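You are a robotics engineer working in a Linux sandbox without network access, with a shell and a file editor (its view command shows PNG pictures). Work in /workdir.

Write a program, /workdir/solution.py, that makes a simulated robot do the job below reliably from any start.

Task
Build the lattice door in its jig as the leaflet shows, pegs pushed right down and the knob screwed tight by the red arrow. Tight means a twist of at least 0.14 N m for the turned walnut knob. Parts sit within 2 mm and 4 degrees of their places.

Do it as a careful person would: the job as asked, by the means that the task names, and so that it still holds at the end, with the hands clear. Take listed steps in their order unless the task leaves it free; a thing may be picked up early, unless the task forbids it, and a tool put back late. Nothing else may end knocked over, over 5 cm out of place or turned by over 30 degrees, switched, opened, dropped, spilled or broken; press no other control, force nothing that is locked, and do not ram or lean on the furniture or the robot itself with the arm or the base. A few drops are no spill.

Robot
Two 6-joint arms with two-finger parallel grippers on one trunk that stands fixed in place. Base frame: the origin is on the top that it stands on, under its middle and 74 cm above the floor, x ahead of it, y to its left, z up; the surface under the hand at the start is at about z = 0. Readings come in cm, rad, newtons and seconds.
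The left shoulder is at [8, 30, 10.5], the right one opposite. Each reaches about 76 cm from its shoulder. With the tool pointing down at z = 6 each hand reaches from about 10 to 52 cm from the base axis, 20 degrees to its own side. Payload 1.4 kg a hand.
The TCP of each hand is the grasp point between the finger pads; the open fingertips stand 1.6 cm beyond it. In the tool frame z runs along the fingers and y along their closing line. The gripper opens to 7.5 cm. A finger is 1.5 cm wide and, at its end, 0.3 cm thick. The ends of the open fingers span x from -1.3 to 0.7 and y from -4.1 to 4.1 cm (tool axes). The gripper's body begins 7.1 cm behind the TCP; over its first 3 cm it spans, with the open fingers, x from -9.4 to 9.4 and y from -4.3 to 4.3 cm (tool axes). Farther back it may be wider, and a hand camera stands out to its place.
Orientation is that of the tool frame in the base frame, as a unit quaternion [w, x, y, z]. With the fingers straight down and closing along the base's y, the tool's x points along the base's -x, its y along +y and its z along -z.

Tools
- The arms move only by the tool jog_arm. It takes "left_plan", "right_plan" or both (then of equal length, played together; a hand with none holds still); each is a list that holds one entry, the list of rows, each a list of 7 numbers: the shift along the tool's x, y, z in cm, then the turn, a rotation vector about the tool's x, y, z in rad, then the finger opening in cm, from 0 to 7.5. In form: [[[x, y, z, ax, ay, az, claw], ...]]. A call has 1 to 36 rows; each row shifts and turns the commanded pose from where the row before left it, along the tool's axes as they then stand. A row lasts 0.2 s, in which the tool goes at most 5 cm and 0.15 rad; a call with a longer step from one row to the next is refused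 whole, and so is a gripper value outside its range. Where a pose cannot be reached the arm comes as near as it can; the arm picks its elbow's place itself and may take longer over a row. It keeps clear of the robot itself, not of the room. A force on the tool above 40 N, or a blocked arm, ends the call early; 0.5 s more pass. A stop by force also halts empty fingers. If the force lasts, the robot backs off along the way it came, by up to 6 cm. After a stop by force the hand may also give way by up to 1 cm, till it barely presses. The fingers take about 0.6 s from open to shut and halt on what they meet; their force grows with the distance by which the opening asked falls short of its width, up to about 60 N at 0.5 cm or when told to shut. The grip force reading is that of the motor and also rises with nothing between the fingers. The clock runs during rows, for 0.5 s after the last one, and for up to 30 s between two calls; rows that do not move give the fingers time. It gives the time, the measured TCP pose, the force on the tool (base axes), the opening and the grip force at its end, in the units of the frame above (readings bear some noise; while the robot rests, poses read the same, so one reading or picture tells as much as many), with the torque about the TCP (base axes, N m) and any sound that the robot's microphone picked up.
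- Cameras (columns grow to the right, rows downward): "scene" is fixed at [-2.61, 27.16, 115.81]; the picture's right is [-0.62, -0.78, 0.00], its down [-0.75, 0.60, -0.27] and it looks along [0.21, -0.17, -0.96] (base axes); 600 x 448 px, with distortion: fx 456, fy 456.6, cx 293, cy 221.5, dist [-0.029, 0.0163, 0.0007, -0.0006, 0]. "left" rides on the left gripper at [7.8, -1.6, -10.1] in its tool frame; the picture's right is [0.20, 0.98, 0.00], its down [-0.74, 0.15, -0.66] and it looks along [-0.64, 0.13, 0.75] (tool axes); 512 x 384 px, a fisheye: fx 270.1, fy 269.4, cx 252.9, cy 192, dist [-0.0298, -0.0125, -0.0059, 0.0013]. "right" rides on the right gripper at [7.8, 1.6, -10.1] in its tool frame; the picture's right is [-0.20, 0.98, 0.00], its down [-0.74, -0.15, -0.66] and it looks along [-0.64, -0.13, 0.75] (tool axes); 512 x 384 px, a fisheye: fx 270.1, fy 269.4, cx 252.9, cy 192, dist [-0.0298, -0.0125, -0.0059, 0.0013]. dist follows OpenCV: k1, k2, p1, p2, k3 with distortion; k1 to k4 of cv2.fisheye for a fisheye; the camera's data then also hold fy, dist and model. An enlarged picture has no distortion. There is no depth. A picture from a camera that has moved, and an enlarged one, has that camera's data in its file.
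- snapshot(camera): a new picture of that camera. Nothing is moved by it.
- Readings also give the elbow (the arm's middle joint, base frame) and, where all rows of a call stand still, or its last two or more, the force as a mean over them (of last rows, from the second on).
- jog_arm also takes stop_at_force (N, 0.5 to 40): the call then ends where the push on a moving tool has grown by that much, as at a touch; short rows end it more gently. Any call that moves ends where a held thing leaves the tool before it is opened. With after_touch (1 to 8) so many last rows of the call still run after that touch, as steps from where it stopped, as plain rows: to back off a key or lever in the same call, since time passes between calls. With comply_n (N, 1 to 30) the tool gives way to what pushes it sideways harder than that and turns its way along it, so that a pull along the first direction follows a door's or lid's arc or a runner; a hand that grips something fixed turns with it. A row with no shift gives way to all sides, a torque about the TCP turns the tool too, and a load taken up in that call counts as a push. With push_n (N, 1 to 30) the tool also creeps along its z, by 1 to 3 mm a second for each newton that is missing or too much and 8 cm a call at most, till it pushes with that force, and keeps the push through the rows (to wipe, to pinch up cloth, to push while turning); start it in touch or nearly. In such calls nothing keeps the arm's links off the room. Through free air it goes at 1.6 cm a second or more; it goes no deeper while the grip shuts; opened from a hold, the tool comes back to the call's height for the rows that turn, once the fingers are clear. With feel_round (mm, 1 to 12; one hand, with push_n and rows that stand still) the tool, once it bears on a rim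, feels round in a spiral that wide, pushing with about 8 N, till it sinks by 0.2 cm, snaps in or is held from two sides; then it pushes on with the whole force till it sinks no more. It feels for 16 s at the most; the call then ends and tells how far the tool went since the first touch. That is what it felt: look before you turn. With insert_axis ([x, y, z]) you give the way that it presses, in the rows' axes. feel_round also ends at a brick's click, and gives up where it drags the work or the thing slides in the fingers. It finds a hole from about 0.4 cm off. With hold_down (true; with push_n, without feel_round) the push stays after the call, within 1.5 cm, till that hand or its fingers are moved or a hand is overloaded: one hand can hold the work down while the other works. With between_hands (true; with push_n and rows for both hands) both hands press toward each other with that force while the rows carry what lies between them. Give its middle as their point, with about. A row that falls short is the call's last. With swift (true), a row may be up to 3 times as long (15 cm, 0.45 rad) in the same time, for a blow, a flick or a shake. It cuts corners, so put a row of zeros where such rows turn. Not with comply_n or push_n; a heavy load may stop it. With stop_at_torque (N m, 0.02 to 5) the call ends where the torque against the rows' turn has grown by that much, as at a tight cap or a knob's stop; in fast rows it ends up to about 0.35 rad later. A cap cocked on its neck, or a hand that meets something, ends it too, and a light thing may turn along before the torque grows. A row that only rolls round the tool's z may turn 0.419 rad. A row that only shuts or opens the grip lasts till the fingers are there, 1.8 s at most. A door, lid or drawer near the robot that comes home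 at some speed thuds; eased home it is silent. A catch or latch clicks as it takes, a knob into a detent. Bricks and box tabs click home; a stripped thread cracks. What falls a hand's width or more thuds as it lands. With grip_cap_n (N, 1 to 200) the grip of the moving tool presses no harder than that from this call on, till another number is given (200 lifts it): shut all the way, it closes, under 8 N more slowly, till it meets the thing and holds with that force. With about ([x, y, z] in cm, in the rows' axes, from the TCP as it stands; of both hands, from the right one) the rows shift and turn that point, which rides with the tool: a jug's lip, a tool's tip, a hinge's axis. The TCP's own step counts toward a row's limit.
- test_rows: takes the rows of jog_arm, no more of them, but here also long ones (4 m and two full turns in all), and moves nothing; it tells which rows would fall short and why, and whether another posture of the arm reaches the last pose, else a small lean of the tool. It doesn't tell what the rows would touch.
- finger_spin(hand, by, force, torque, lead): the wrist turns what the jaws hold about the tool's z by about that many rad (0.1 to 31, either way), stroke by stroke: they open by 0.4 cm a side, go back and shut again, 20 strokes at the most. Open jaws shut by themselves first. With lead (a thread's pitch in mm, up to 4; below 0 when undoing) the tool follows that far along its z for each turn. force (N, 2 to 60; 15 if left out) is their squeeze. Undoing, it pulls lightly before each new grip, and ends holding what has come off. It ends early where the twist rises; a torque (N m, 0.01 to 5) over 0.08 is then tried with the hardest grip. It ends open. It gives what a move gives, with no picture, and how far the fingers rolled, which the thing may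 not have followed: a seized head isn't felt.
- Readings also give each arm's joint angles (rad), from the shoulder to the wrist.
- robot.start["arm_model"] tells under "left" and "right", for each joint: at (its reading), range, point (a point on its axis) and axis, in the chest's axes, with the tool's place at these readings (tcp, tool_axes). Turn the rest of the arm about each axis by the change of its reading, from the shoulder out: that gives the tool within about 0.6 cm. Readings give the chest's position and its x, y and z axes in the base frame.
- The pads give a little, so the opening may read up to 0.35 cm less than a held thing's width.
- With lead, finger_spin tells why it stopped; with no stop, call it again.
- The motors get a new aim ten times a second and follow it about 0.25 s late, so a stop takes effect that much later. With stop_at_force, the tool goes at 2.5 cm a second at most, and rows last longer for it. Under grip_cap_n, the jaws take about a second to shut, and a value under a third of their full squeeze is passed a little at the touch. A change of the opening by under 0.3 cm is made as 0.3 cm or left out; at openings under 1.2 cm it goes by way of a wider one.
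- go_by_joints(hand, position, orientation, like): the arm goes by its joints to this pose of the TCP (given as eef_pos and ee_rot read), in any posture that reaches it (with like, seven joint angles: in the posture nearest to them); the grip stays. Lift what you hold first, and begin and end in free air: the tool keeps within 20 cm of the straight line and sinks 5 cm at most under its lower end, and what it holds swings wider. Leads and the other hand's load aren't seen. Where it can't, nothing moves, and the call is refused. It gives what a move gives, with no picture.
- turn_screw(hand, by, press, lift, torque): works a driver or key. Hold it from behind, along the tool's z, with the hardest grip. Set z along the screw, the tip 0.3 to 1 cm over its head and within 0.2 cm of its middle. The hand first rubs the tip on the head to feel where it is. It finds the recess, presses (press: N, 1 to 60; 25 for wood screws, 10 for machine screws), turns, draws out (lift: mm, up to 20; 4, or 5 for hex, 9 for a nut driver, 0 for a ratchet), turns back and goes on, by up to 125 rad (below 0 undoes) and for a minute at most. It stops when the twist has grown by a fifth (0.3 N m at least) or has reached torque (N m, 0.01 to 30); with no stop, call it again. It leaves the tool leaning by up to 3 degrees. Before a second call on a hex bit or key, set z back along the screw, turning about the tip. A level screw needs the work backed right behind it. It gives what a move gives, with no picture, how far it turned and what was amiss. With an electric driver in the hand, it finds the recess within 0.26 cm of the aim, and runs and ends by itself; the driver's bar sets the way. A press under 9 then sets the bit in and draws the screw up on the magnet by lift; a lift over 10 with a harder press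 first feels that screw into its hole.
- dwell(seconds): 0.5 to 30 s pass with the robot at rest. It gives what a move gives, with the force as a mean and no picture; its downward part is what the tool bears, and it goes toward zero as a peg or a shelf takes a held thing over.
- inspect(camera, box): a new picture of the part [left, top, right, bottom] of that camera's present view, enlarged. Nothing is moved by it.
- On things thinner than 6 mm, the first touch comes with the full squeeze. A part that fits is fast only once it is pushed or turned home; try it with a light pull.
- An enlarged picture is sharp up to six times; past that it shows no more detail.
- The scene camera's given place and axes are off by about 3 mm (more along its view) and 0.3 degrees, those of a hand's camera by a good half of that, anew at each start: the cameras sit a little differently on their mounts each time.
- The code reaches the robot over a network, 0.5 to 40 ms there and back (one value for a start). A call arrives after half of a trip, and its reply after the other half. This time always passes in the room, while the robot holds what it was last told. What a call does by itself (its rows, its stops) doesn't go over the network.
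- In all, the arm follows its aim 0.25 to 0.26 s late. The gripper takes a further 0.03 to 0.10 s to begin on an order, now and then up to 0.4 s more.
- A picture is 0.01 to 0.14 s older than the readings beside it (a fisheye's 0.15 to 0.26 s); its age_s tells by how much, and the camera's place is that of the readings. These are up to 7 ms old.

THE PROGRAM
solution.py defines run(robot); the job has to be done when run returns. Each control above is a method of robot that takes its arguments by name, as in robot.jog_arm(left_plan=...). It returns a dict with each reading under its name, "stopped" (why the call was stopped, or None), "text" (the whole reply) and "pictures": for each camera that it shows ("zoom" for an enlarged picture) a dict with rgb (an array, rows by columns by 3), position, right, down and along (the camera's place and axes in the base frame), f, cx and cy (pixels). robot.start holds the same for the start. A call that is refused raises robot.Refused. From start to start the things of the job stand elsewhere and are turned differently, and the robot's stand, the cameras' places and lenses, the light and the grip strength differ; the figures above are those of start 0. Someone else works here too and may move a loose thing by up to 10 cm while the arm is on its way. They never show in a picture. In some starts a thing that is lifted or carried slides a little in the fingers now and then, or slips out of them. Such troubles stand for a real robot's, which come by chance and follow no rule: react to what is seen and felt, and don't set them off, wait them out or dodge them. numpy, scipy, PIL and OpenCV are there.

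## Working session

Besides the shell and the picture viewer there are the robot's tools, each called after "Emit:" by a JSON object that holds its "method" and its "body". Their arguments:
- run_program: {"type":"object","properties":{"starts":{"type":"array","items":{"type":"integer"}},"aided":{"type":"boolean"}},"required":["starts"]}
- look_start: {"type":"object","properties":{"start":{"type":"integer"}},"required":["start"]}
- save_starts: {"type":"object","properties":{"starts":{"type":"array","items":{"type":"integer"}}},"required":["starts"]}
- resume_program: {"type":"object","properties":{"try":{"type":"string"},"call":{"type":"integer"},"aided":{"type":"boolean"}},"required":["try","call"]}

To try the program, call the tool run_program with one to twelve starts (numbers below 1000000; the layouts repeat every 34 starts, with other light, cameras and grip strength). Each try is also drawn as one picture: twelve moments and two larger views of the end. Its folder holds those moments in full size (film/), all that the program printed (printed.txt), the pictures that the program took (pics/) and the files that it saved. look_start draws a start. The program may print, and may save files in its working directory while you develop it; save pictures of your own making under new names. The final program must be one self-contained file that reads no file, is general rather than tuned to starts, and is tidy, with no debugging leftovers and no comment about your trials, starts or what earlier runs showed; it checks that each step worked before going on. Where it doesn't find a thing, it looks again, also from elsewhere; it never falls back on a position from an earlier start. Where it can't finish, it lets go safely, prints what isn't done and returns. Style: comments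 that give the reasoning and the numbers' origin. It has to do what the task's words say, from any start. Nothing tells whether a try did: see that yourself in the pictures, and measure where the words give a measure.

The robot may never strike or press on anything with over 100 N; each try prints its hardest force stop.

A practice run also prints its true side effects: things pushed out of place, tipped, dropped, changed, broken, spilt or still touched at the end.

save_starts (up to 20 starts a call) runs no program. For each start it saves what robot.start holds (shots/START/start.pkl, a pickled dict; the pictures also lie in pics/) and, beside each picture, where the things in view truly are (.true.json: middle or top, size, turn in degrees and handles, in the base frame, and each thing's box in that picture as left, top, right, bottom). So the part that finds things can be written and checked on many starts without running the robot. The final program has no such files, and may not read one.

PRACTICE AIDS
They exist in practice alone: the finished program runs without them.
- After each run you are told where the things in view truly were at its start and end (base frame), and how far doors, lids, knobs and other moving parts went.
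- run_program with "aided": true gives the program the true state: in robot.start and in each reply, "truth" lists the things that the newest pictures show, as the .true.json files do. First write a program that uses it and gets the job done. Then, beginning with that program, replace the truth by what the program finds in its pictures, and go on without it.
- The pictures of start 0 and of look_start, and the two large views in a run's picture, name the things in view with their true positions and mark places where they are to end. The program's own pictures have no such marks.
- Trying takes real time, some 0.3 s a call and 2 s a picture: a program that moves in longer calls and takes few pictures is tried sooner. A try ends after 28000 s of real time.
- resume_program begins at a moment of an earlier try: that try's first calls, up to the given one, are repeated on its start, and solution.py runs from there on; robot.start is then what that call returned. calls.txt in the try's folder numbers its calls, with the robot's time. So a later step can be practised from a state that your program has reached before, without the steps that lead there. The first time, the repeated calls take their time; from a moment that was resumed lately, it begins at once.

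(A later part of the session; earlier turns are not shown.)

```bash
cd /workdir; cat parts/20_* 
```

```text
# ------------------------------------------------------------------------------------------------ vision

# Materials as log(R/G), log(G/B) with their scatter, and the range of log(G) about that of lit plywood.
# Adding 14 to the 8-bit values undoes the toe of the sRGB curve, so that shade leaves these ratios alone.
COLOURS = np.array([
    (-0.048, 0.028, 0.030, -1.40, -0.10),  # mat
    (0.040, 0.050, 0.040, -2.50, -0.80),  # black
    (-0.138, -0.057, 0.030, -0.70, 0.40),  # blue
    (0.163, 0.329, 0.040, -0.90, 0.35),  # plywood
    (0.273, 0.426, 0.045, -1.00, 0.30),  # beech
    (0.515, 0.415, 0.055, -1.40, -0.10),  # cherry
    (0.305, 0.230, 0.055, -2.00, -0.50),  # walnut
    (0.110, 0.205, 0.035, -0.60, 0.60),  # maple
    (0.028, 0.056, 0.030, -0.50, 0.80),  # white
    (0.220, 0.850, 0.120, -1.60, 0.50),  # brass
], np.float32)
# Side faces take on the colour of what lies beside them, so each material may partly pass for some others.
KIN = np.eye(OTHER + 1, dtype=np.float32)
KIN[MAPLE, [PLY, BEECH, WHITE]] = 0.35, 0.35, 0.5
KIN[WALNUT, [CHERRY, BLACK]] = 0.45, 0.25
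KIN[CHERRY, WALNUT] = 0.3


def chroma(rgb):
    return np.log(rgb + np.float32(14)) @ np.array([[1, 0, 0], [-1, 1, 1], [0, -1, 0]], np.float32)


class Palette:
    """Tells materials apart for one camera, whose cast and gain are taken from the jig's plywood and panel."""

    def __init__(self):
        self.offset, self.gain, self.doubt = np.array([0, 0, math.log(150)], np.float32), 1.0, 2.0

    def learn(self, plywood, panel):
        plywood, panel = chroma(plywood), chroma(panel)
        span = COLOURS[PLY, :2] - COLOURS[BLUE, :2]
        self.gain = float((plywood - panel)[:2] @ span / (span @ span))
        middle = (plywood + panel)[:2] / 2 - self.gain * (COLOURS[PLY, :2] + COLOURS[BLUE, :2]) / 2
        self.offset, self.doubt = np.array([*middle, plywood[2]], np.float32), 1.0

    def shares(self, rgb):
        """The likelihood of each material, along a new last axis."""
        c = (chroma(rgb) - self.offset)[..., None]
        hue = (c[..., 0, :] / self.gain - COLOURS[:, 0]) ** 2 + (c[..., 1, :] / self.gain - COLOURS[:, 1]) ** 2
        light = np.maximum(np.maximum(COLOURS[:, 3] - c[..., 2, :], c[..., 2, :] - COLOURS[:, 4]), 0)
        misfit = (hue / COLOURS[:, 2] ** 2 + (light / 0.12) ** 2) / self.doubt ** 2
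        weight = (1 + misfit / 8) ** -5
        weight = np.concatenate([weight, np.full_like(weight[..., :1], 0.002)], axis=-1)
        return weight / weight.sum(axis=-1, keepdims=True)


def shaded(eye, points, balls):
    """Which points lie behind one of these spheres as seen from an eye."""
    rays, hidden = points - eye, np.zeros(len(points), bool)
    lengths = np.linalg.norm(rays, axis=1)
    for ball, radius in zip(balls[:, :3] - eye, balls[:, 3]):
        ahead = np.clip(rays @ ball / lengths, 0, lengths)
        hidden |= (ball @ ball + ahead * (ahead - 2 * rays @ ball / lengths) < radius ** 2) & (ahead > 0)
    return hidden


class View:
    """A picture without distortion, the pose of its camera, and the bodies of the robot that block it."""

    def __init__(self, picture, camera, palette, blockers=()):
        self.rgb, self.f = picture["rgb"], picture["f"]
        self.centre = np.array([picture["cx"], picture["cy"]])
        self.camera, self.palette, self.blockers = camera, palette, list(blockers)
        self.size, self.balls = np.array(self.rgb.shape[1::-1]), np.zeros((0, 4))

    def project(self, points):
        local = apply(inv(self.camera), points)
        return self.centre + self.f * local[..., :2] / np.maximum(local[..., 2:], 0.1)

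    def inside(self, pixels, border=2):
        return np.all((pixels >= border) & (pixels <= self.size - 1 - border), axis=-1)

    def rays(self, pixels):
        flat = (np.asarray(pixels, float) - self.centre) / self.f
        return unit(flat @ self.camera[:3, :2].T + self.camera[:3, 2])

    def on_level(self, pixels, height):
        rays = self.rays(pixels)
        return self.camera[:3, 3] + rays * ((height - self.camera[2, 3]) / np.minimum(rays[..., 2:], -0.02))

    def hidden(self, points, bodies=()):
        """Which points are behind one of the bodies, each a (shape, pose, margin), or behind the robot."""
        hidden = shaded(self.camera[:3, 3], points, self.balls)
        for shape, where, margin in itertools.chain(bodies, self.blockers):
            back = inv(where)
            hidden |= shape.hides(apply(back, self.camera[:3, 3]), apply(back, points), margin)
        return hidden

    def colours(self, pixels, blur=0.0):
        image = cv2.GaussianBlur(self.rgb, (0, 0), blur) if blur else self.rgb
        grid = np.ascontiguousarray(pixels, np.float32)
        return cv2.remap(image.astype(np.float32), grid, None, cv2.INTER_LINEAR, borderMode=cv2.BORDER_REPLICATE)


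class Trace:
    """The edge samples of some bodies that show in one view, and how they slide across themselves in the
    picture when all the bodies move by a small twist in a given frame."""

    def __init__(self, view, bodies, frame, others):
        eye, found = view.camera[:3, 3], []
        for number, (shape, where) in enumerate(bodies):
            rows = shape.rows
            sight = unit(apply(inv(where), eye) - rows[:, :3])
            one, other = np.sum(rows[:, 6:9] * sight, axis=1), np.sum(rows[:, 9:12] * sight, axis=1)
            outline = ((one > 0) != (other > 0)) & ~shape.hollow
            # A crease beside a face that is seen almost edge-on merges with the outline next to it.
            crease = np.where(shape.hollow, np.sum(shape.hollow_face * sight, axis=1), np.minimum(one, other)) > 0.08
            shows = outline | (crease & ~shape.smooth)
            rows, axes = rows[shows], where[:3, :3].T
            found.append(np.column_stack([apply(where, rows[:, :3]), rows[:, 3:6] @ axes,
                                          (rows[:, 6:9] + rows[:, 9:12]) @ axes, rows[:, 12], outline[shows],
                                          np.full(len(rows), number), np.flatnonzero(shows)]))
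        found = np.vstack(found)
        found = found[view.inside(view.project(found[:, :3]), 3)]
        found = found[~view.hidden(found[:, :3], [(shape, where, -0.01) for shape, where in bodies] + list(others))]
        self.view, self.points, self.pixels = view, found[:, :3], view.project(found[:, :3])
        self.material, self.body, self.row = (found[:, k].astype(int) for k in (9, 11, 12))
        self.outline = found[:, 10] > 0
        along = (view.project(self.points + 0.01 * found[:, 3:6]) - self.pixels) * 100
        self.length = np.linalg.norm(along, axis=1)
        self.weight = np.minimum(self.length / 4, 1)  # samples less than 4 px apart tell the same thing
        self.along = unit(along)
        across = self.along[:, ::-1] * [1, -1]
        local = apply(inv(view.camera), self.points)
        push = np.column_stack([across, -np.sum(across * local[:, :2], axis=1) / local[:, 2]]) * view.f / local[:, 2:]
        push = push @ view.camera[:3, :3].T
        outward = np.where(np.sum(push * found[:, 6:9], axis=1) < 0, -1.0, 1.0)[:, None]
        self.across, push = across * outward, push * outward @ frame[:3, :3]
        self.slide = np.hstack([push, np.cross(apply(inv(frame), self.points), push)])

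    def read(self, stride, reach):
        """Along each sample's normal, from -reach to reach strides: the size of the colour step, and a
        response from 0 to 1 that tells how much the place looks like this edge of this material."""
        steps = np.arange(-reach - 2, reach + 3) * stride
        sideways = self.along * np.clip(self.length / 4, 0.5, 1.5 * stride)[:, None]
        grid = self.pixels[:, None] + steps[:, None] * self.across[:, None]
        grid = np.vstack([grid - sideways[:, None], grid, grid + sideways[:, None]])
        colour = self.view.colours(grid, 0.5 * stride if stride > 1 else 0).reshape(3, -1, len(steps), 3).mean(axis=0)
        own = (self.view.palette.shares(colour) @ KIN[self.material, :, None])[..., 0]
        within, beyond = own[:, :-4], own[:, 4:]
        self.step = np.linalg.norm(colour[:, 3:-1] - colour[:, 1:-3], axis=2)
        contrast = self.step / (colour[:, 2:-2].mean(axis=2) + 30)
        edge = contrast ** 2 / (contrast ** 2 + 0.12 ** 2)
        crest = self.step / (cv2.dilate(self.step, np.ones((1, 3))) + 1e-6)
        edge *= crest ** 2
        fits = np.where(self.outline[:, None], within * (1 - 0.5 * beyond), 0.8 * np.sqrt(within * beyond))
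        fits[self.material == OTHER] = 0.7
        self.response = edge * (0.15 + 0.85 * fits)


class Fit:
    """The result of match: the motion found, its covariance, and how well the edges then agree."""

    def __init__(self, motion, covariance=None, score=0.0, support=0.0, traces=()):
        self.motion, self.covariance, self.score, self.support, self.traces = motion, covariance, score, support, traces
        self.sound = score > 0.16 + 4 / (support + 1)  # few samples agree by chance more easily


def search(slide, response, weight, mean, covariance, rng):
    """The twist that puts the most samples on edges: a cross-entropy search, then a sweep along each main
    axis, since the few samples that fix a long part along its length count little in the search."""
    count, width = response.shape
    start = np.arange(count) * width
    root = np.linalg.cholesky(covariance)
    slide, weighted = (slide @ root).astype(np.float32), (response * weight[:, None]).astype(np.float32)
    centre = np.linalg.solve(root, mean)

    def merit(tries, table):
        index = np.clip(tries.astype(np.float32) @ slide.T + width / 2, 0, width - 1).astype(np.int32)
        return table.ravel()[index + start].sum(axis=1) - 0.15 * np.sum((tries - centre) ** 2, axis=1)

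    best, spread = np.zeros(6), np.eye(6)
    for blur in (1.6, 1.3, 1.0, 0.8):
        table = cv2.GaussianBlur(weighted, (9, 1), blur) * blur
        tries = np.vstack([np.zeros(6), best, best + rng.standard_normal((300, 6)) @ spread.T])
        elite = tries[np.argsort(-merit(tries, table))[:20]]
        best = elite[0]
        spread = np.linalg.cholesky((elite - best).T @ (elite - best) / len(elite) + 1e-4 * np.eye(6))
    for axis in np.tile(np.linalg.eigh(slide.T @ slide)[1].T[::-1], (2, 1)):
        tries = best + np.linspace(-1, 1, 41)[:, None] ** 3 * 3 * axis
        best = tries[np.argmax(merit(tries, table))]
    return root @ best


def polish(traces, reach, mean, covariance, start):
    """Robust least squares on the nearest edge crests, found to a fraction of a pixel. Blur makes dark things
    look slimmer and bright ones stouter, so a seventh unknown lets the whole outline swell."""
    slide, step, response, weight, outline = (np.concatenate([getattr(t, name) for t in traces])
                                              for name in ("slide", "step", "response", "weight", "outline"))
    left, here, right = step[:, :-2], step[:, 1:-1], step[:, 2:]
    crests = np.arange(1 - reach, reach) + 0.5 * (left - right) / np.minimum(left - 2 * here + right, -1e-6)
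    strength = np.where((here >= left) & (here > right), response[:, 1:-1], 0)
    slide, mean, found = np.column_stack([slide, outline]), np.append(mean, 0), np.append(start, 0)
    prior, each = block_diag(np.linalg.inv(covariance), 1 / 0.3 ** 2), np.arange(len(slide))
    for width in (1.5, 1.2, 0.9, 0.7, 0.6, 0.6):
        pull = strength * np.exp(-0.5 * ((crests - (slide @ found)[:, None]) / width) ** 2)
        nearest = pull.argmax(axis=1)
        # A good crest is true to 0.4 px; twice that allows for errors that do not average out along an edge.
        trust = weight * pull[each, nearest] / 0.8 ** 2
        information = slide.T @ (trust[:, None] * slide) + prior
        found = np.linalg.solve(information, slide.T @ (trust * crests[each, nearest]) + prior @ mean)
    agreed = (strength * np.exp(-0.5 * (crests - (slide @ found)[:, None]) ** 2)).max(axis=1)
    for trace, share in zip(traces, np.split(agreed, np.cumsum([len(t.weight) for t in traces])[:-1])):
        trace.agreed = share
    for trace, b in zip(traces, np.split(crests[each, nearest] - slide @ found, np.cumsum([len(t.weight) for t in traces])[:-1])): trace.miss, trace.swell = b, found[6]  #DBG
    return found[:6], np.linalg.inv(information)[:6, :6], float(agreed @ weight), float(weight.sum())


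def match(views, bodies, frame, doubt, others=()):
    """Find the common motion of the bodies, each a (shape, pose), that lays their edges on those in the
    views. doubt holds the standard deviations (or the covariance) of that motion's twist in the given frame."""
    prior = np.diag(np.square(doubt)) if np.ndim(doubt) == 1 else doubt
    rng, total, window, result = np.random.default_rng(0), np.eye(4), prior, Fit(np.eye(4))
    settled = 0
    for _ in range(7):
        motion = frame @ total @ inv(frame)
        moved = [(shape, motion @ where) for shape, where in bodies]
        traces = [t for t in (Trace(view, moved, frame @ total, others) for view in views) if len(t.weight)]
        if sum(len(t.weight) for t in traces) < 6:
            return Fit(np.eye(4))
        slide = np.vstack([t.slide for t in traces])
        scatter = np.percentile(np.sqrt(np.sum(slide @ window * slide, axis=1)), 85)
        stride, mean = max(1.0, scatter / 5), -untwist(total)
        reach = 4 if settled else int(np.clip(3 * scatter / stride + 2, 5, 15))
        for trace in traces:
            trace.read(stride, reach)
        six = np.zeros(6)
        if not settled:
            six = search(slide / stride, np.vstack([t.response for t in traces]),
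                         np.concatenate([t.weight for t in traces]), mean if window is prior else six, window, rng)
        if stride > 1:
            # What is left to search is about a stride across the edges, and no more than before along them.
            left = np.linalg.inv(slide.T @ slide / len(slide) / (0.9 * stride) ** 2 + np.linalg.inv(window))
            total, window = total @ twist(six), (left + left.T) / 2
            continue
        six, covariance, agreed, weight = polish(traces, reach, mean, prior, six)
        total = total @ twist(six)
        result = Fit(frame @ total @ inv(frame), covariance, agreed / weight, weight, traces)
        settled += 1
        if np.abs(slide @ six).max() < 1.0 or settled > 2:
            break
        window = 0.01 * window if scatter > 0.5 else window
    return result
```

```bash
cd /workdir; cat parts/30_* 
```

```text
# ---------------------------------------------------------------------------------------------- the arms

# Joint ranges and link lengths are those of robot.start["arm_model"], for an arm that stands straight up.
LOW = np.array([-2.58, -1.536, 0.035, -1.536, -1.536, -2.059])
HIGH = np.array([2.58, 2.059, 3.054, 1.536, 1.536, 2.059])
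UPPER_ARM, FOREARM, FOREARM_BEND, WRIST = 26.4, math.hypot(6, 24.5), math.atan2(6, 24.5), 7.4
HAND = np.array([4.4, 0, 16.63])
STIFFNESS = np.array([80, 80, 80, 10, 10, 10])  # N m for each rad that a joint is kept from its aim, as the readings show
FOLDED = np.array([0, -0.5, 2.05, 1.4, 0, 0])  # the hand drawn in, 16 cm above the bench


def forward(base, q):
    """The tool's pose at these joint angles, and the place and the axis of each joint."""
    out, side = np.array([math.cos(q[0]), math.sin(q[0]), 0]), np.array([-math.sin(q[0]), math.cos(q[0]), 0])
    pitches = np.array([q[1], q[1] + q[2] - FOREARM_BEND, q[1] + q[2] + q[3]])
    links = np.outer(np.sin(pitches), out) + np.outer(np.cos(pitches), Z)
    places = np.cumsum([base, 2 * out, UPPER_ARM * links[0], FOREARM * links[1], WRIST * links[2], 0 * Z], axis=0)
    front = math.cos(pitches[2]) * out - math.sin(pitches[2]) * Z
    axes = np.column_stack([front, side, links[2]]) @ rot(q[4] * X) @ rot(q[5] * Z)
    return pose(places[5] + axes @ HAND, axes), places, np.array([Z, side, side, side, front, axes[:, 2]])


def inverse(base, tool):
    """The joint angles for a pose of the tool, whatever their ranges; None beyond the links' reach."""
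    x, y, z = (tool[:3, 3] - tool[:3, :3] @ HAND - base).tolist()
    (ax, bx, cx), (ay, by, cy), (_, _, cz) = tool[:3, :3].tolist()
    turn = math.atan2(y, x)
    c, s = math.cos(turn), math.sin(turn)
    pitch = math.atan2(c * cx + s * cy, cz) % (2 * math.pi)
    r, z = math.hypot(x, y) - 2 - WRIST * math.sin(pitch), z - WRIST * math.cos(pitch)
    cosine = (r * r + z * z - UPPER_ARM ** 2 - FOREARM ** 2) / (2 * UPPER_ARM * FOREARM)
    if abs(cosine) > 1:
        return None
    bend = math.acos(cosine)
    shoulder = math.atan2(r, z) - math.atan2(FOREARM * math.sin(bend), UPPER_ARM + FOREARM * cosine)
    elbow = bend + FOREARM_BEND
    return np.array([turn, shoulder, elbow, pitch - shoulder - elbow, math.asin(min(1, max(-1, s * cx - c * cy))),
                     math.atan2(c * ay - s * ax, c * by - s * bx)])


def slack(q):
    """How far joint angles are from the ends of their ranges, or the elbow from stretched (0.1 for each cm)."""
    if q is None:
        return -1.0
    return min((q - LOW).min(), (HIGH - q).min(), 5.16 * (math.cos(0.08) - math.cos((q[2] - FOREARM_BEND) / 2)))


# Sections of a finger from its tip up: z, back x, front x, and its inner and outer y from the pad's plane.
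FINGER = np.array([(1.6, -0.39, 0.7, 0, 0.29), (-1.0, -3.16, 0.66, 0.064, 0.77),
                   (-3.5, -5.8, 0.75, 0.15, 1.8), (-5.3, -9.6, 0.8, 0.3, 2.7), (-7.0, -9.6, 0.8, 0.3, 2.7)])


def finger_shape(side, pieces, spacing):
    return Shape([Block([(x, side * y, z) for z, *xs, inner, outer in FINGER[k:k + 2] for x in xs
                         for y in (inner, outer)], BLACK) for k in range(pieces)], spacing=spacing)


def finger_spheres():
    spheres = []
    for z in (1.45, 1.05, 0.55, -0.05, -0.8, -1.7, -2.8, -4.2, -6.0):
        back, front, inner, outer = (np.interp(-z, -FINGER[:, 0], FINGER[:, k]) for k in range(1, 5))
        r = (outer - inner) / 2
        count = math.ceil((front - back) / max(0.45, 1.8 * r))
        spheres += [(x, inner + r, z, r) for x in np.linspace(back + r, front - r, count)]
    return np.array(spheres)


FINGER_SPHERES = finger_spheres()
FINGER_TIPS = {side: finger_shape(side, 1, 0.2) for side in (1, -1)}
FINGERS = {side: finger_shape(side, 4, 50) for side in (1, -1)}
# The plate that carries the fingers, the motor behind it, and the camera on its stick, all with some room.
PALM_SPHERES = np.array([(x, y, -7.5, 1.7) for x in np.linspace(-8.5, -0.4, 5) for y in np.linspace(-3.2, 3.2, 4)]
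                        + [(-4.4, 0, z, 3.7) for z in (-10.5, -13.5, -16.5)] + [(-8.5, 0, -9.8, 2)]
                        + [(x, 0, -11.5, 1.7) for x in (0, 2, 4, 6)] + [(8.5, y, -10.8, 2.1) for y in (-1.7, 1.7)])
PALM = Shape([box((-9.8, 0.9), (-4.5, 4.5), (-8.7, -6.2), BLACK), box((-7.6, -1.2), (-3.2, 3.2), (-22, -8.7), BLACK)],
             spacing=50)


def link_spheres(places, axes):
    """Spheres along the upper arm, the forearm, which starts 6 cm above the elbow, and the wrist with its motor."""
    _, shoulder, elbow, wrist, hand, _ = places
    knee = elbow + 6 * unit(rot((FOREARM_BEND - math.pi / 2) * axes[1]) @ (wrist - elbow))
    centres = [np.linspace(shoulder, elbow, 6)[3:], np.linspace(knee, wrist, 7), hand, hand - 5.5 * axes[4]]
    return np.column_stack([np.vstack(centres), [5.5, 5.5, 6] + [5] * 7 + [4.5, 4.2]])


# What makes the true pose differ from the readings, with standard deviations: offsets of the six joints,
# their sag under the hand's weight, their backlash, a shift of the base, a twist of the tool on its wrist,
# and a last twist for what all these miss, which holds only nearby. The sag is always downward.
ERRORS = np.array([0.04, 0.012, 0.015, 0.035, 0.03, 0.04] + [0.005] * 6 + [0.0008] * 6 + [2, 2, 0.7]
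                  + [0.1] * 3 + [0.003] * 3 + [0.09] * 3 + [0.004] * 3)
LAG = np.array([0.5, 0.5, 0.8, 0.02, 0.02, 0.02])  # the most by which friction keeps the tool from its aim
SAG = np.array([0] * 7 + [-0.004, -0.004, -0.005, -0.003] + [0] * 22)


class Trouble(Exception):
    """A step did not work out; the job looks again and tries anew."""


def reading_pose(reply, name):
    return pose(reply[name + "_eef_pos"], Rotation.from_quat(np.roll(reply[name + "_ee_rot"], -1)).as_matrix())


def camera_pose(picture):
    axes = np.column_stack([picture["right"], picture["down"], picture["along"]])
    return pose(picture["position"], Rotation.from_matrix(axes).as_matrix())


def carried(where, spheres):
    return np.column_stack([apply(where, spheres[:, :3]), spheres[:, 3]])


def raised(tool, by):
    """The tool drawn back along its pads, as steeply as can be."""
    return shifted(tool, by * unit(Z - tool[2, 1] * tool[:3, 1]))


def hand_spheres(opening):
    finger = FINGER_SPHERES + [0, opening / 2, 0, 0]
    return np.vstack([finger, finger * [1, -1, 1, 1], PALM_SPHERES])


class Arm:
    """One arm: what it was told, what it reads, and a Kalman filter's belief of where it truly is.
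    While it holds a part, load is the part's kind and hold its pose in the tool's frame."""

    def __init__(self, robot, name):
        self.robot, self.name, self.side = robot, name, 1 if name == "left" else -1
        self.base = np.array([6, 30 * self.side, 10.5])
        self.errors, self.covariance = SAG.copy(), np.diag(ERRORS ** 2)
        self.read = self.aim = reading_pose(robot.start, name)
        self.q, self.flank, self.lag = inverse(self.base, self.read), np.zeros(6), np.zeros(6)
        self.opening = self.width = robot.start[name + "_width"]
        self.lens = robot.start["pictures"][name]
        self.mount = self.given_mount = inv(self.read) @ camera_pose(self.lens)
        self.palette, self.reply = Palette(), robot.start
        self.load = self.hold = None

    # ---- where the arm truly is

    def model(self, q):
        """The tool's true pose at these readings, and how its twist depends on the errors."""
        tool, places, axes = forward(self.base, q)
        levers = np.cross(axes, apply(tool, (-4, 0, -9)) - places)[:, 2] / [30, 30, 30, 10, 10, 10]
        bends = np.hstack([np.eye(6), np.diag(levers), np.diag(self.flank)])
        joints, base, fixed, local = np.split(self.errors, [18, 21, 27])
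        tool, places, axes = forward(self.base + base, q + bends @ joints)
        tool = tool @ twist(fixed + local)
        back = np.kron(np.eye(2), tool[:3, :3].T)
        moves = back @ np.hstack([np.cross(axes, tool[:3, 3] - places), axes]).T
        return tool, np.hstack([moves @ bends, back[:, :3], np.eye(6), np.eye(6)])

    @property
    def tool(self):
        return self.model(self.q)[0]

    @property
    def foot(self):
        return self.base + self.errors[18:21]

    def reach(self, goal, spare=0.06):
        """Roughly the readings for a true pose, if the joints have that much to spare there; else None."""
        q = inverse(self.foot, goal)
        return None if q is None or slack(q - self.errors[:6]) < spare else q - self.errors[:6]

    def aim_for(self, goal):
        """The reading at which the tool is truly at the goal."""
        q = self.reach(goal, 0.01)
        for _ in range(2):
            if slack(q) < 0:
                raise Trouble(f"the {self.name} hand cannot reach its goal")
            aim = forward(self.base, q)[0] @ inv(self.model(q)[0]) @ goal
            q = inverse(self.base, aim)
        return aim

    def note(self, read):
        """Take in a new reading; the local error fades with the way that the tool has gone."""
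        distance, angle = gap(read, self.read)
        keep = np.ones(len(ERRORS))
        keep[-6:] = math.exp(-(distance + 20 * angle) / 12)
        self.errors = self.errors * keep
        self.covariance = self.covariance * np.outer(keep, keep) + np.diag(ERRORS ** 2 * (1 - keep ** 2))
        q = inverse(self.base, read)
        if q is not None:
            self.flank = np.clip(self.flank + (q - self.q) / 0.003, -1, 1)
            self.q = q
        self.read = read

    def locate(self, views, bodies, others=(), unsure=0):
        """Correct the belief from views, all taken here, of bodies whose places are known, or known but for
        the covariance unsure (in the tool's frame). The fit's motion is what is left for the bodies."""
        tool, slope = self.model(self.q)
        prior = slope @ self.covariance @ slope.T + unsure
        fit = match(views, bodies, tool, 2 * prior + np.diag([0.05] * 3 + [0.002] * 3) ** 2, others)
        if not fit.sound:
            return None
        noise = fit.covariance + np.diag([0.003] * 3 + [0.0002] * 3) ** 2
        gain = self.covariance @ slope.T @ np.linalg.inv(prior + noise)
        self.errors = self.errors + gain @ untwist(inv(tool) @ inv(fit.motion) @ tool)
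        self.covariance = self.covariance - gain @ slope @ self.covariance
        self.covariance = (self.covariance + self.covariance.T) / 2
        fit.motion = self.tool @ inv(tool) @ fit.motion
        for view in views:
            view.camera, view.blockers[:3] = self.tool @ self.mount, self.bodies()
        return fit

    def spheres(self, q, opening=None, loaded=True):
        """Spheres that fill the arm and its load at these readings."""
        tool, places, axes = forward(self.foot, q + self.errors[:6])
        spheres = [carried(tool, hand_spheres(self.width if opening is None else opening)), link_spheres(places, axes)]
        if loaded and self.load:
            spheres.append(carried(tool @ self.hold, self.load.spheres))
        return np.vstack(spheres)

    def trunk(self, q):
        """Spheres along the base and the upper arm, as they block the arm's own view."""
        places = forward(self.foot, q + self.errors[:6])[1]
        centres = np.vstack([self.foot - np.outer((8.5, 5.5, 2.5), Z), np.linspace(places[1], places[2], 8)])
        return np.column_stack([centres, [4.2] * 3 + [5, 5] + [4.4] * 5 + [6]])

    def bodies(self):
        """The hand as it blocks a view."""
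        tool = self.tool
        return [(FINGERS[side], tool @ pose(side * self.width / 2 * Y), 0.12) for side in (1, -1)] + [(PALM, tool, 0.5)]

    # ---- moving

    def took(self, reply):
        """Take in a call's reply. Where the call ended early or fell short, the aim is about where the tool is."""
        self.reply, self.width = reply, reply[self.name + "_width"]
        self.note(reading_pose(reply, self.name))
        if reply["stopped"]:
            log("  STOP", self.name, reply["stopped"][:200])  #DBG
        if "out of reach" in reply["text"]: log("  SHORT", self.name, self.q, reply["text"].split("out of reach")[1].splitlines()[0][34:160])  #DBG
        if reply["stopped"] or "out of reach" in reply["text"]:
            self.aim = self.read
        return reply

    def check(self, reply):
        if self.took(reply)["stopped"]:
            raise Trouble(f"the {self.name} arm was stopped: {reply['stopped']}")
        if self.load and self.width < 0.15:
            raise Trouble(f"the {self.load.name} has slipped out")

    def play(self, aims=(), opening=None, rest=1, **options):
        """Send one row for each aim, and then rows that stand still."""
        self.opening = float(np.clip(self.opening if opening is None else opening, 0, 7.5))
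        aims = list(aims)
        aims += [aims[-1] if aims else self.aim] * rest
        for first in range(0, len(aims), 36):
            some = aims[first:first + 36]
            rows = [untwist(inv(a) @ b).tolist() + [self.opening] for a, b in zip([self.aim] + some, some)]
            reply = self.robot.jog_arm(**{self.name + "_plan": [rows]}, **options)
            self.aim = some[-1]
            self.check(reply)

    def move(self, goal, step=1.0):
        """Take the tool to a true pose along a straight line, a step (cm) in each row."""
        self.play(line(self.aim, self.aim_for(goal), step))

    def rise(self, by):
        """Draw the tool out; at the end of its reach, nearer to the base as well."""
        goal, inward = raised(self.tool, by), unit((self.foot - self.tool[:3, 3]) * [1, 1, 0])
        ways = (shifted(goal, k * inward) for k in sorted(np.arange(-6, 6.1, 0.5), key=abs))
        self.move(next((way for way in ways if self.reach(way, 0.03) is not None), goal))

    def glide(self, goals, pushes=None):
        """Go through true poses, a row for each, with the aim ahead of the tool by the lag of the joints. Each
        may have a push (a point of the tool, a force), for which the joints are wound up like springs."""
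        aims = [pose(aim[:3, 3] + self.lag[:3], rot(self.lag[3:]) @ aim[:3, :3]) for aim in map(self.aim_for, goals)]
        for k, (point, force) in enumerate(pushes or ()):
            q = inverse(self.base, aims[k])
            if q is not None:
                _, places, axes = forward(self.base, q)
                torques = np.cross(axes, apply(aims[k], point) - places) @ force / 100
                aims[k] = forward(self.base, q + torques / STIFFNESS)[0]
        self.play(line(self.aim, aims[0], 0.6) + aims[1:])

    def steer(self, goal, gain=0.6):
        """Go to a true pose nearby, and learn a share of the lag. The joints stick and slip by a millimetre, so
        to make up for all of each miss would only scatter the tool more."""
        self.glide([goal])
        lag = np.append(self.aim[:3, 3] - self.read[:3, 3], rotvec(self.aim[:3, :3] @ self.read[:3, :3].T))
        self.lag += gain * (np.clip(lag, -LAG, LAG) - self.lag)

    def settle(self, goal, within, tries):
        for _ in range(tries):
            if np.abs(untwist(inv(self.tool) @ goal) * [1, 1, 1, 8, 8, 8]).max() > within:
                self.steer(goal)

    def swing(self, postures, opening=None):
        """Go through these joint angles at up to 4 cm or 0.135 rad in a row, easing in and out."""
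        fine = np.vstack([np.linspace(a, b, 12)[:-1] for a, b in zip(postures, postures[1:])] + [postures[-1]])
        tools = [forward(self.base, q)[0] for q in fine]
        steps = [np.max(np.divide(gap(a, b), (4, 0.135))) for a, b in zip(tools, tools[1:])]
        way = np.cumsum([0] + steps) + 1e-9 * np.arange(len(fine))
        speeds = np.minimum(1, 0.35 * np.arange(1, math.ceil(way[-1]) + 3))
        marks = np.cumsum(speeds * speeds[::-1])
        marks *= way[-1] / marks[-1]
        self.lag = np.zeros(6)
        self.play((forward(self.base, [np.interp(mark, way, q) for q in fine.T])[0] for mark in marks), opening)
        # Rows are relative, so each one that falls short shifts the robot's aim from ours for good. A move by
        # joints to the same pose, being absolute, puts that right. Friction alone leaves up to 0.3 cm and 0.008 rad.
        if max(np.divide(gap(tools[-1], self.read), (0.4, 0.01))) > 1:
            log("  SYNC", self.name, deg(untwist(inv(tools[-1]) @ self.read)))  #DBG
            self.aim = tools[-1]
            self.check(self.robot.go_by_joints(
                hand=self.name, position=self.aim[:3, 3].tolist(), like=np.insert(postures[-1], 2, 0).tolist(),
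                orientation=np.roll(Rotation.from_matrix(self.aim[:3, :3]).as_quat(), 1).tolist()))

    # ---- seeing

    def look(self, points=None):
        """An enlarged picture that takes in these points, as far as the lens allows, or else a wide one."""
        flat = np.array([[-0.95, -1.55], [0.95, 0.35]])
        if points is not None:
            local = apply(inv(self.tool @ self.mount), points)
            flat = np.clip(local[:, :2] / np.maximum(local[:, 2:], 1), [-1.1, -1.7], [1.1, 0.6])
        middle = np.maximum((flat.min(axis=0) + flat.max(axis=0)) / 2, -0.82)
        half = max(np.abs(flat - middle).max(), 0.14)
        # The enlargement is a square about the box, so a flat box gives its middle and its width.
        ends = middle + [[-half, 0], [half, 0]]
        radius = np.linalg.norm(ends, axis=1, keepdims=True)
        bent = np.polyval([*self.lens["dist"][::-1], 1], np.arctan(radius) ** 2) * np.arctan(radius)
        pixels = ends / (radius + 1e-9) * bent * self.lens["f"] + [self.lens["cx"], self.lens["cy"]]
        height, width = self.lens["rgb"].shape[:2]
        (left, right), row = np.clip(pixels[:, 0], 0, width), float(np.clip(pixels[:, 1].mean(), 0, height - 2))
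        picture = self.robot.inspect(camera=self.name, box=[float(left), row, float(right), row + 2])["pictures"]["zoom"]
        self.note(camera_pose(picture) @ inv(self.given_mount))
        return View(picture, self.tool @ self.mount, self.palette, self.bodies())

    def find_mount(self):
        """Learn how the camera sits on the hand from the outlines of the open fingertips."""
        view = self.look(apply(self.tool, [(0, side * 5.2, z) for side in (1, -1) for z in (-1, 2)]))
        tool, view.blockers = self.tool, []
        tips = [(FINGER_TIPS[side], tool @ pose(side * self.width / 2 * Y)) for side in (1, -1)]
        fit = match([view], tips, tool, [0.2] * 3 + [0.003] * 3)
        dump("mount", view, fit)  #DBG
        if fit.score > 0.12:
            self.mount = inv(tool) @ inv(fit.motion) @ tool @ self.mount
        log(self.name, "mount %.2f" % fit.score, deg(untwist(self.mount @ inv(self.given_mount))))  #DBG
        return fit.score > 0.12
```

```bash
cd /workdir; cat parts/40_* parts/60_*
```

```text
# --------------------------------------------------------------------------------------------- the bench

# The bench's top about the jig, which is screwed to its middle. Walls stand behind its far and left edges.
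BENCH_X, BENCH_Y = (-37, 39), (-59, 59)


class Thing:
    """A part that has been seen."""

    def __init__(self, kind, where):
        self.kind, self.pose = kind, where

    @property
    def place(self):
        return self.pose[:3, 3]

    def boxes(self):
        stud = [(self.pose @ pose(1.2 * Z), (0.3, 0.3, 0.4))] if self.kind is STUDDED else []
        return [(self.pose, self.kind.half)] + stud


def block_boxes(shape, where):
    return [(where @ pose((b.corners.max(axis=0) + b.corners.min(axis=0)) / 2), np.ptp(b.corners, axis=0) / 2)
            for b in shape.blocks]


def distance_between(spheres, others):
    return (cdist(spheres[:, :3], others[:, :3]) - spheres[:, 3:] - others[:, 3]).min()


class Room:
    """Boxes, each a (pose, half sizes), and spheres that an arm has to keep off."""

    def __init__(self, boxes, spheres=np.zeros((0, 4))):
        self.back = np.array([inv(where)[:3] for where, _ in boxes], np.float32)
        self.halves, self.spheres = np.array([half for _, half in boxes], np.float32)[..., None], spheres

    def clearance(self, spheres):
        local = np.abs(self.back[..., :3] @ spheres[:, :3].T.astype(np.float32) + self.back[..., 3:]) - self.halves
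        distance = np.sqrt(np.sum(np.maximum(local, 0) ** 2, axis=1)) + np.minimum(local.max(axis=1), 0)
        least = (distance - spheres[:, 3]).min()
        if len(self.spheres):
            least = min(least, distance_between(self.spheres, spheres))
        return float(least)

    def heights(self, points):
        """The height of the boxes' tops over these points, each box taken as if it were level."""
        heights = np.zeros(len(points))
        for back, half in zip(self.back, self.halves[..., 0]):
            middle, up = -back[:, :3].T @ back[:, 3], np.abs(back[:, 2])
            near = np.flatnonzero(np.abs(points[:, :2] - middle[:2]).max(axis=1) < np.linalg.norm(half))
            local = (points[near, :2] - middle[:2]) @ back[:, :2].T
            near = near[np.all((np.abs(local) <= half) | (up > 0.7), axis=1)]
            heights[near] = np.maximum(heights[near], middle[2] + up @ half)
        return heights


def framing(arm, tool, points):
    """What it costs to have these points low in the picture, where the fingers are, or beyond its rim."""
    local = apply(inv(tool @ arm.mount), points)
    flat = local[:, :2] / local[:, 2:]
    return 0.6 * flat[:, 1].mean() + 3 * np.maximum(np.abs(flat - (0, -0.8)) - (0.85, 0.6), 0).max()


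class Bench:
    """What is known to stand where, and the ways of the arms among it."""

    def __init__(self, robot):
        self.robot, self.arms = robot, [Arm(robot, "right"), Arm(robot, "left")]
        self.jig = self.tray = self.leaflet = None
        self.loose, self.placed = [], {}
        self.hints, self.surveys = [], 0  # places that need another look, and how often all was looked over
        self.misses, self.setbacks = [], 0  # places where taking failed, and troubles since the last part went in
        self.rng = np.random.default_rng(0)

    def other(self, arm):
        return self.arms[arm is self.arms[0]]

    def fixtures(self, combs=True):
        """The boxes of all that a loose part may rest on."""
        boxes = [(pose(-5 * Z), (300, 300, 5))]
        if self.jig is not None:
            boxes += block_boxes(JIG, self.jig)
        if self.tray is not None:
            boxes += block_boxes(TRAY, self.tray)[:None if combs else 2]
        return boxes + [b for thing in self.placed.values() for b in thing.boxes()]

    def bodies(self, margin):
        """What is fixed or built in, as it blocks a view."""
        shapes = [(JIG, self.jig)] + [(thing.kind.shape, thing.pose) for thing in self.placed.values()]
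        return [(shape, where, margin) for shape, where in shapes + [(TRAY, self.tray)] if where is not None]

    def room(self, arm, without=None, parked=False):
        """All that this arm has to keep off, but for one thing; the other arm as it stands, or once parked."""
        boxes = self.fixtures() + [b for thing in self.loose if thing is not without for b in thing.boxes()]
        feet = [a.foot * [1, 1, 0] for a in self.arms]
        for foot in feet:
            boxes += [(pose(foot), (4.4, 4.4, 16)), (pose(foot), (4, 10.5, 0.7))]
        pole = pose(np.mean(feet, axis=0) - [8, 1, 0])  # it stands between the arms on a round foot and slants back
        boxes += [(pole, (5.3, 5.3, 5)), (shifted(pole, -1.5 * X), (5, 4.5, 60))]
        if self.jig is None:
            boxes += [(pose(100 * X), (50, 300, 35)), (pose(89 * Y), (300, 50, 300))]  # keep near the middle
        else:
            boxes += [(self.jig @ pose((BENCH_X[1] + 52) * X), (50, 300, 300)),
                      (self.jig @ pose((BENCH_Y[1] + 51.5) * Y), (300, 50, 300))]
            # Till the leaflet is found, it may be anywhere behind the jig.
            boxes.append(self.leaflet or (self.jig @ pose((37, 5, 0)), (20, 40, 35)))
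        other = self.other(arm)
        return Room(boxes, other.spheres(self.home(other) if parked else other.q) + [0, 0, 0, 0.5])

    def route(self, arm, end, room):
        """Postures from here to the end between which the way is free: straight, lifted or drawn in, or else
        along two trees of random postures that are grown from both ends till they meet."""
        start = inverse(arm.base, arm.aim)
        needed = min(1.2, *(room.clearance(arm.spheres(q)) - 0.3 for q in (start, end)))

        def free(a, b):
            count = math.ceil(np.abs(b - a) @ [45, 45, 35, 20, 20, 12] / 2.5) + 1
            return all(room.clearance(arm.spheres(q)) > needed for q in np.linspace(a, b, count))

        def lifted(q, by):
            return q - by * np.eye(6)[1]

        def folded(q):
            return np.array([q[0], *FOLDED[1:5], q[5]])

        ways = [[]] + [[lifted((start + end) / 2, by)] for by in (0.1, 0.25)]
        ways += [[lifted(start, by), lifted(end, by)] for by in (0.12, 0.3)]
        ways += [[folded(start)], [folded(end)], [folded(start), folded(end)]]
        ways += [[lifted(start, 0.2), folded(start), folded(end), lifted(end, 0.2)]]
        for way in ways:
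            postures = [start, *way, end]
            if all(map(free, postures, postures[1:])):
                return postures
        trees = [[start]], [[end]]
        for _ in range(250):
            via = self.rng.dirichlet((1, 1, 1)) @ [start, end, folded(start)] + self.rng.normal(0, [0.4, 0.25, 0.25, 0.2, 0.2, 0.5])
            ways = [min(tree, key=lambda way: np.abs(way[-1] - via).sum()) for tree in trees]
            joined = [slack(via) > 0.1 and free(via, way[-1]) for way in ways]
            if all(joined):
                log("  RRT", arm.name, _, len(ways[0]), len(ways[1]))  #DBG
                return ways[0] + [via] + ways[1][::-1]
            for tree, way in itertools.compress(zip(trees, ways), joined):
                tree.append(way + [via])
        raise Trouble(f"no free way for the {arm.name} arm")

    def travel(self, arm, goal, opening=None):
        """Take the tool through free air to a true pose, with the other arm out of the way."""
        self.park(self.other(arm))
        arm.swing(self.route(arm, inverse(arm.base, arm.aim_for(goal)), self.room(arm)), opening)

    def home(self, arm):
        """Folded, and turned outward if the jig lies on this arm's side, where there is room for that."""
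        outward = self.jig is not None and arm.side * self.jig[1, 3] > 0
        return FOLDED + outward * arm.side * 0.8 * np.eye(6)[0]

    def park(self, arm):
        if np.abs(arm.q - self.home(arm)).max() > 0.1:
            arm.swing(self.route(arm, self.home(arm), self.room(arm)))

    def vantages(self, arm, points, distance, side=Z):
        """Poses of the tool, with their postures, in which the camera has some points about that far off.
        Views from near the given side that have all points clear of the hand and the arm come first."""
        found, points = [], np.reshape(points, (-1, 3))
        for yaw, lean, cant, row in itertools.product(np.arange(12) * math.pi / 6, np.arange(-0.4, 0.81, 0.2),
                                                      (-0.5, -0.25, 0, 0.25, 0.5), (-0.65, -0.35)):
            sight = arm.mount[:3, :3] @ unit(np.array([0, row, 1]))
            axes = rot(yaw * Z) @ DOWN @ rot(-lean * Y) @ rot(cant * X)
            tool = pose(points.mean(axis=0) - axes @ (arm.mount[:3, 3] + distance * sight), axes)
            q = arm.reach(tool, 0.1) if tool[2, 3] > 7 else None
            if q is not None:
                cost = 2 * math.acos(min(1.0, -side @ axes @ sight)) + 0.12 * np.abs(q - arm.q).sum() + framing(arm, tool, points)
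                if np.linalg.norm(points - arm.foot, axis=1).min() < 25:
                    cost += 4 * shaded(apply(tool, arm.mount[:3, 3]), points, arm.trunk(q)).mean()
                found.append((cost, tool, q))
        return [entry[1:] for entry in sorted(found, key=lambda entry: entry[0])]

    def go_to_one(self, arm, choices, shun=None):
        """Go to the first of these vantages that is free: with the other arm parked, or else clear of the spheres
        through which it is going to move."""
        if shun is None:
            self.park(self.other(arm))
        room = self.room(arm)
        for tool, q in choices:
            spheres = arm.spheres(q)
            if room.clearance(spheres) > 2 and (shun is None or distance_between(spheres, shun) > 2.5):
                try:
                    postures = self.route(arm, inverse(arm.base, arm.aim_for(tool)), room)
                except Trouble:
                    continue
                arm.swing(postures)
                return True
        return False

    def view(self, arm, points=None):
        """A picture in which the arms count as blocking."""
        view, other = arm.look(points), self.other(arm)
        balls = other.spheres(other.q, loaded=False)
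        view.balls = np.vstack([balls[balls[:, 3] > 1.5] + [0, 0, 0, 0.5], other.trunk(other.q), arm.trunk(arm.q)])
        view.blockers += other.bodies()
        keep_view(arm, view)  #DBG
        return view


# ------------------------------------------------------------------------------- taking and putting down

HOVER = 4.0  # height over a grip from which a hand takes its last look and comes down
SPARES = (2.0, 1.0, 0.55)  # by how much the fingers open wider than a part: amply, or else more narrowly
STEEP = -0.58  # the tool's z has to point down this much, or the palm meets the bench


def stance(arm, room, kind, where, grip, spare):
    """The tool's pose in which this arm has that grip on a part at this pose, with room to open; or None."""
    tools, options = where @ kind.twins @ grip.tool, []
    for tool in tools[tools[:, 2, 2] < STEEP]:
        q = arm.reach(tool, 0.12)
        if q is not None and arm.reach(raised(tool, HOVER), 0.1) is not None:
            options.append((0.2 * abs(q[5]) - min(slack(q), 0.5), tool, q))
    for _, tool, q in sorted(options, key=lambda option: option[0]):
        if all(room.clearance(arm.spheres(q, min(grip.width + share * spare, 7.8), False)) > -0.05 for share in (1.3, 0.6, 0)):
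            return tool
    return None


def close_ups(bench, arm, kind, where):
    """A view of the part as far as it lies ahead of the fingers, and for a long part a nearer one too."""
    points = carried(inv(arm.tool) @ where, kind.spheres)[:, :3]
    views = []
    for far in (30, 5)[:1 + (kind.half[0] > 5)]:
        ahead = points[(points[:, 0] > min(-2.5, points[:, 0].max() - 3)) & (points[:, 0] < max(far, points[:, 0].min() + 4))]
        views.append(bench.view(arm, np.vstack([apply(arm.tool, ahead + 2 * way) for way in (X, Y, -X, -Y)])))
    return views


def sight(bench, arm, thing, doubt):
    """Fit a loose part anew. It still rests on the same ground, so it tells the hand's height too."""
    views = close_ups(bench, arm, thing.kind, thing.pose)
    before = arm.tool  #DBG
    fit = arm.locate(views, [(thing.kind.shape, thing.pose)], bench.bodies(-0.25), looseness(arm, thing, doubt))
    dump("sight", views[0], fit)  #DBG
    if fit is None:
        raise Trouble(f"the {thing.kind.name} is not where it was")
    log("  sight %.2f %d" % (fit.score, fit.support), deg(untwist(inv(thing.pose) @ fit.motion @ thing.pose)), "arm", (arm.tool - before)[:3, 3])  #DBG
    moved = fit.motion @ thing.pose
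    if thing.kind.round:  # its turn about its own axis does not show
        moved[:3, :3] = swung(thing.pose[:3, 2], moved[:3, 2]) @ thing.pose[:3, :3]
    thing.pose = moved


def squared(kind, hold):
    """A hold as the shut pads leave it: the part midway between them, and square to them."""
    axes = hold[:3, :3]
    if kind.round:
        now, then = axes[:, 2], unit(axes[:, 2] * [1, 0, 1])
    else:
        now = axes[:, np.abs(axes[1]).argmax()]
        then = np.sign(now[1]) * Y
    square = pose(1.1 * Z, swung(now, then)) @ pose(-1.1 * Z) @ hold
    return shifted(square, -square[1, 3] * Y)


def measure_hold(bench, arm, views=None, doubt=1.0):
    """Fit the held part. It may have slid or tipped between the pads, but hardly in any other way."""
    kind, tool = arm.load, arm.tool
    views = views or close_ups(bench, arm, kind, tool @ arm.hold)
    fit = match(views, [(kind.shape, tool @ arm.hold)], tool @ pose(1.1 * Z),
                np.multiply([0.12, 0.04, 0.1, 0.012, 0.03, 0.012], doubt), bench.bodies(-0.03))
    for view in views: dump("hold", view, fit)  #DBG
    hold = inv(tool) @ fit.motion @ tool @ arm.hold
    log("  hold %.2f %d" % (fit.score, fit.support), deg(untwist(pose(-1.1 * Z) @ hold @ inv(arm.hold) @ pose(1.1 * Z))), "sd", fit.covariance is not None and deg(np.sqrt(np.diag(fit.covariance))))  #DBG
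    if not fit.sound:
        return False
    arm.hold = hold
    return True


def close_on(bench, arm, thing, grip, grasp, press=0.0):
    """From the hover, come down on a part till the tool has the pose grasp in the part's frame, and shut. With
    press, the hand is aimed that much lower, so that fingertips that should skim the ground surely do."""
    sight(bench, arm, thing, 0.4)
    arm.steer(raised(thing.pose @ grasp, 1.7))
    sight(bench, arm, thing, 0.1)
    for height in (0.6, 0):
        arm.steer(raised(thing.pose @ grasp, height))
    if gap(arm.tool, thing.pose @ grasp)[0] > 0.5:
        raise Trouble(f"the fingers met something beside the {thing.kind.name}")
    arm.settle(thing.pose @ grasp, 0.08, 3)
    log("  grasp miss", deg(untwist(inv(thing.pose @ grasp) @ arm.tool)), "sag", (arm.aim - arm.read)[:3, 3], press)  #DBG
    if press:
        arm.glide([shifted(thing.pose @ grasp, -press * Z)])
    arm.play(opening=0, rest=2)
    width = (grip.after or grip).width
    log("  width", arm.width, width, arm.reply[arm.name + "_finger_force"])  #DBG
    # The pads give, so the opening reads a little under the part's width.
    if not max(0.15, width - 0.4) < arm.width < width + 0.1:
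        arm.play(opening=grip.width + SPARES[1], rest=2)
        raise Trouble(f"the fingers did not get the {thing.kind.name} squarely")
    arm.load, arm.hold = thing.kind, squared(thing.kind, inv(arm.tool) @ thing.pose)


def take(bench, arm, thing, grip, spare):
    """Pick a loose part up, and learn how it sits in the fingers. If that fails, its place needs a look."""
    kind = thing.kind
    tool = stance(arm, bench.room(arm, thing, parked=True), kind, thing.pose, grip, spare)
    tips, underside = ((spheres @ [0, 0, 1, -1]).min() for spheres in (
        carried(tool, hand_spheres(grip.width + spare)), carried(thing.pose, kind.spheres)))
    bench.misses.append(thing.place)
    bench.travel(arm, raised(tool, HOVER), grip.width + spare)
    bench.loose.remove(thing)
    bench.hints.append(thing.place)
    close_on(bench, arm, thing, grip, inv(thing.pose) @ tool, 0.3 * (tips < underside + 0.15 and kind is not KNOB))
    arm.rise(HOVER + 0.5)
    if not (measure_hold(bench, arm, doubt=1 + 2 * bool(grip.after)) or measure_hold(bench, arm, doubt=3) or kind is PEG):
        raise Trouble(f"the {kind.name} is not to be seen in the fingers")
    bench.hints.pop()
    bench.misses.pop()


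def let_go(arm, spare):
    """Open the fingers and draw them out."""
    arm.load = arm.hold = None
    arm.play(opening=arm.width + spare + 0.1, rest=2)
    arm.rise(HOVER + 0.5)


def carry_over(bench, arm, grip, where, height=HOVER):
    """Carry the held part to above this pose, which it then has in place of any twin."""
    kind = arm.load
    tool = stance(arm, bench.room(arm, parked=True), kind, where, grip, SPARES[2])
    if tool is None:
        raise Trouble(f"there is no room to put the {kind.name} down")
    arm.hold = min(arm.hold @ kind.twins, key=lambda hold: gap(tool @ hold, where)[1])
    bench.travel(arm, shifted(where, height * Z) @ inv(arm.hold))


def set_down(bench, arm, grip, where):
    """Put the held part on the mat. The arm is soft, so aiming 0.2 cm too low just makes sure of the touch."""
    carry_over(bench, arm, grip, where)
    measure_hold(bench, arm, doubt=1.5)
    for height in (1.5, 0.4, -0.2):
        arm.steer(shifted(where, height * Z) @ inv(arm.hold))
    log("  set down", deg(untwist(inv(where) @ arm.tool @ arm.hold)))  #DBG
    bench.loose.append(Thing(arm.load, shifted(where, (arm.tool @ arm.hold - where)[:3, 3] * [1, 1, 0])))
    let_go(arm, SPARES[0])


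def hand_over(bench, giver, held, where, grip):
    """Let the other hand take the held part over in the air, with that grip."""
    kind, taker = giver.load, bench.other(giver)
    carry_over(bench, giver, held, where, 0)
    measure_hold(bench, giver, doubt=1.5)
    thing, room = Thing(kind, giver.tool @ giver.hold), bench.room(taker)
    room.spheres = giver.spheres(giver.q, loaded=False) + [0, 0, 0, 0.2]
    tool = stance(taker, room, kind, thing.pose, grip, SPARES[0])
    if tool is None:
        raise Trouble(f"the {kind.name} has slid too far to be handed over")
    taker.swing(bench.route(taker, inverse(taker.base, taker.aim_for(raised(tool, HOVER))), bench.room(taker)), grip.width + SPARES[0])
    close_on(bench, taker, thing, grip, inv(thing.pose) @ tool)
    let_go(giver, SPARES[0])
    bench.park(giver)
    if not measure_hold(bench, taker, doubt=2):
        raise Trouble(f"the {kind.name} is not to be seen in the fingers")
```

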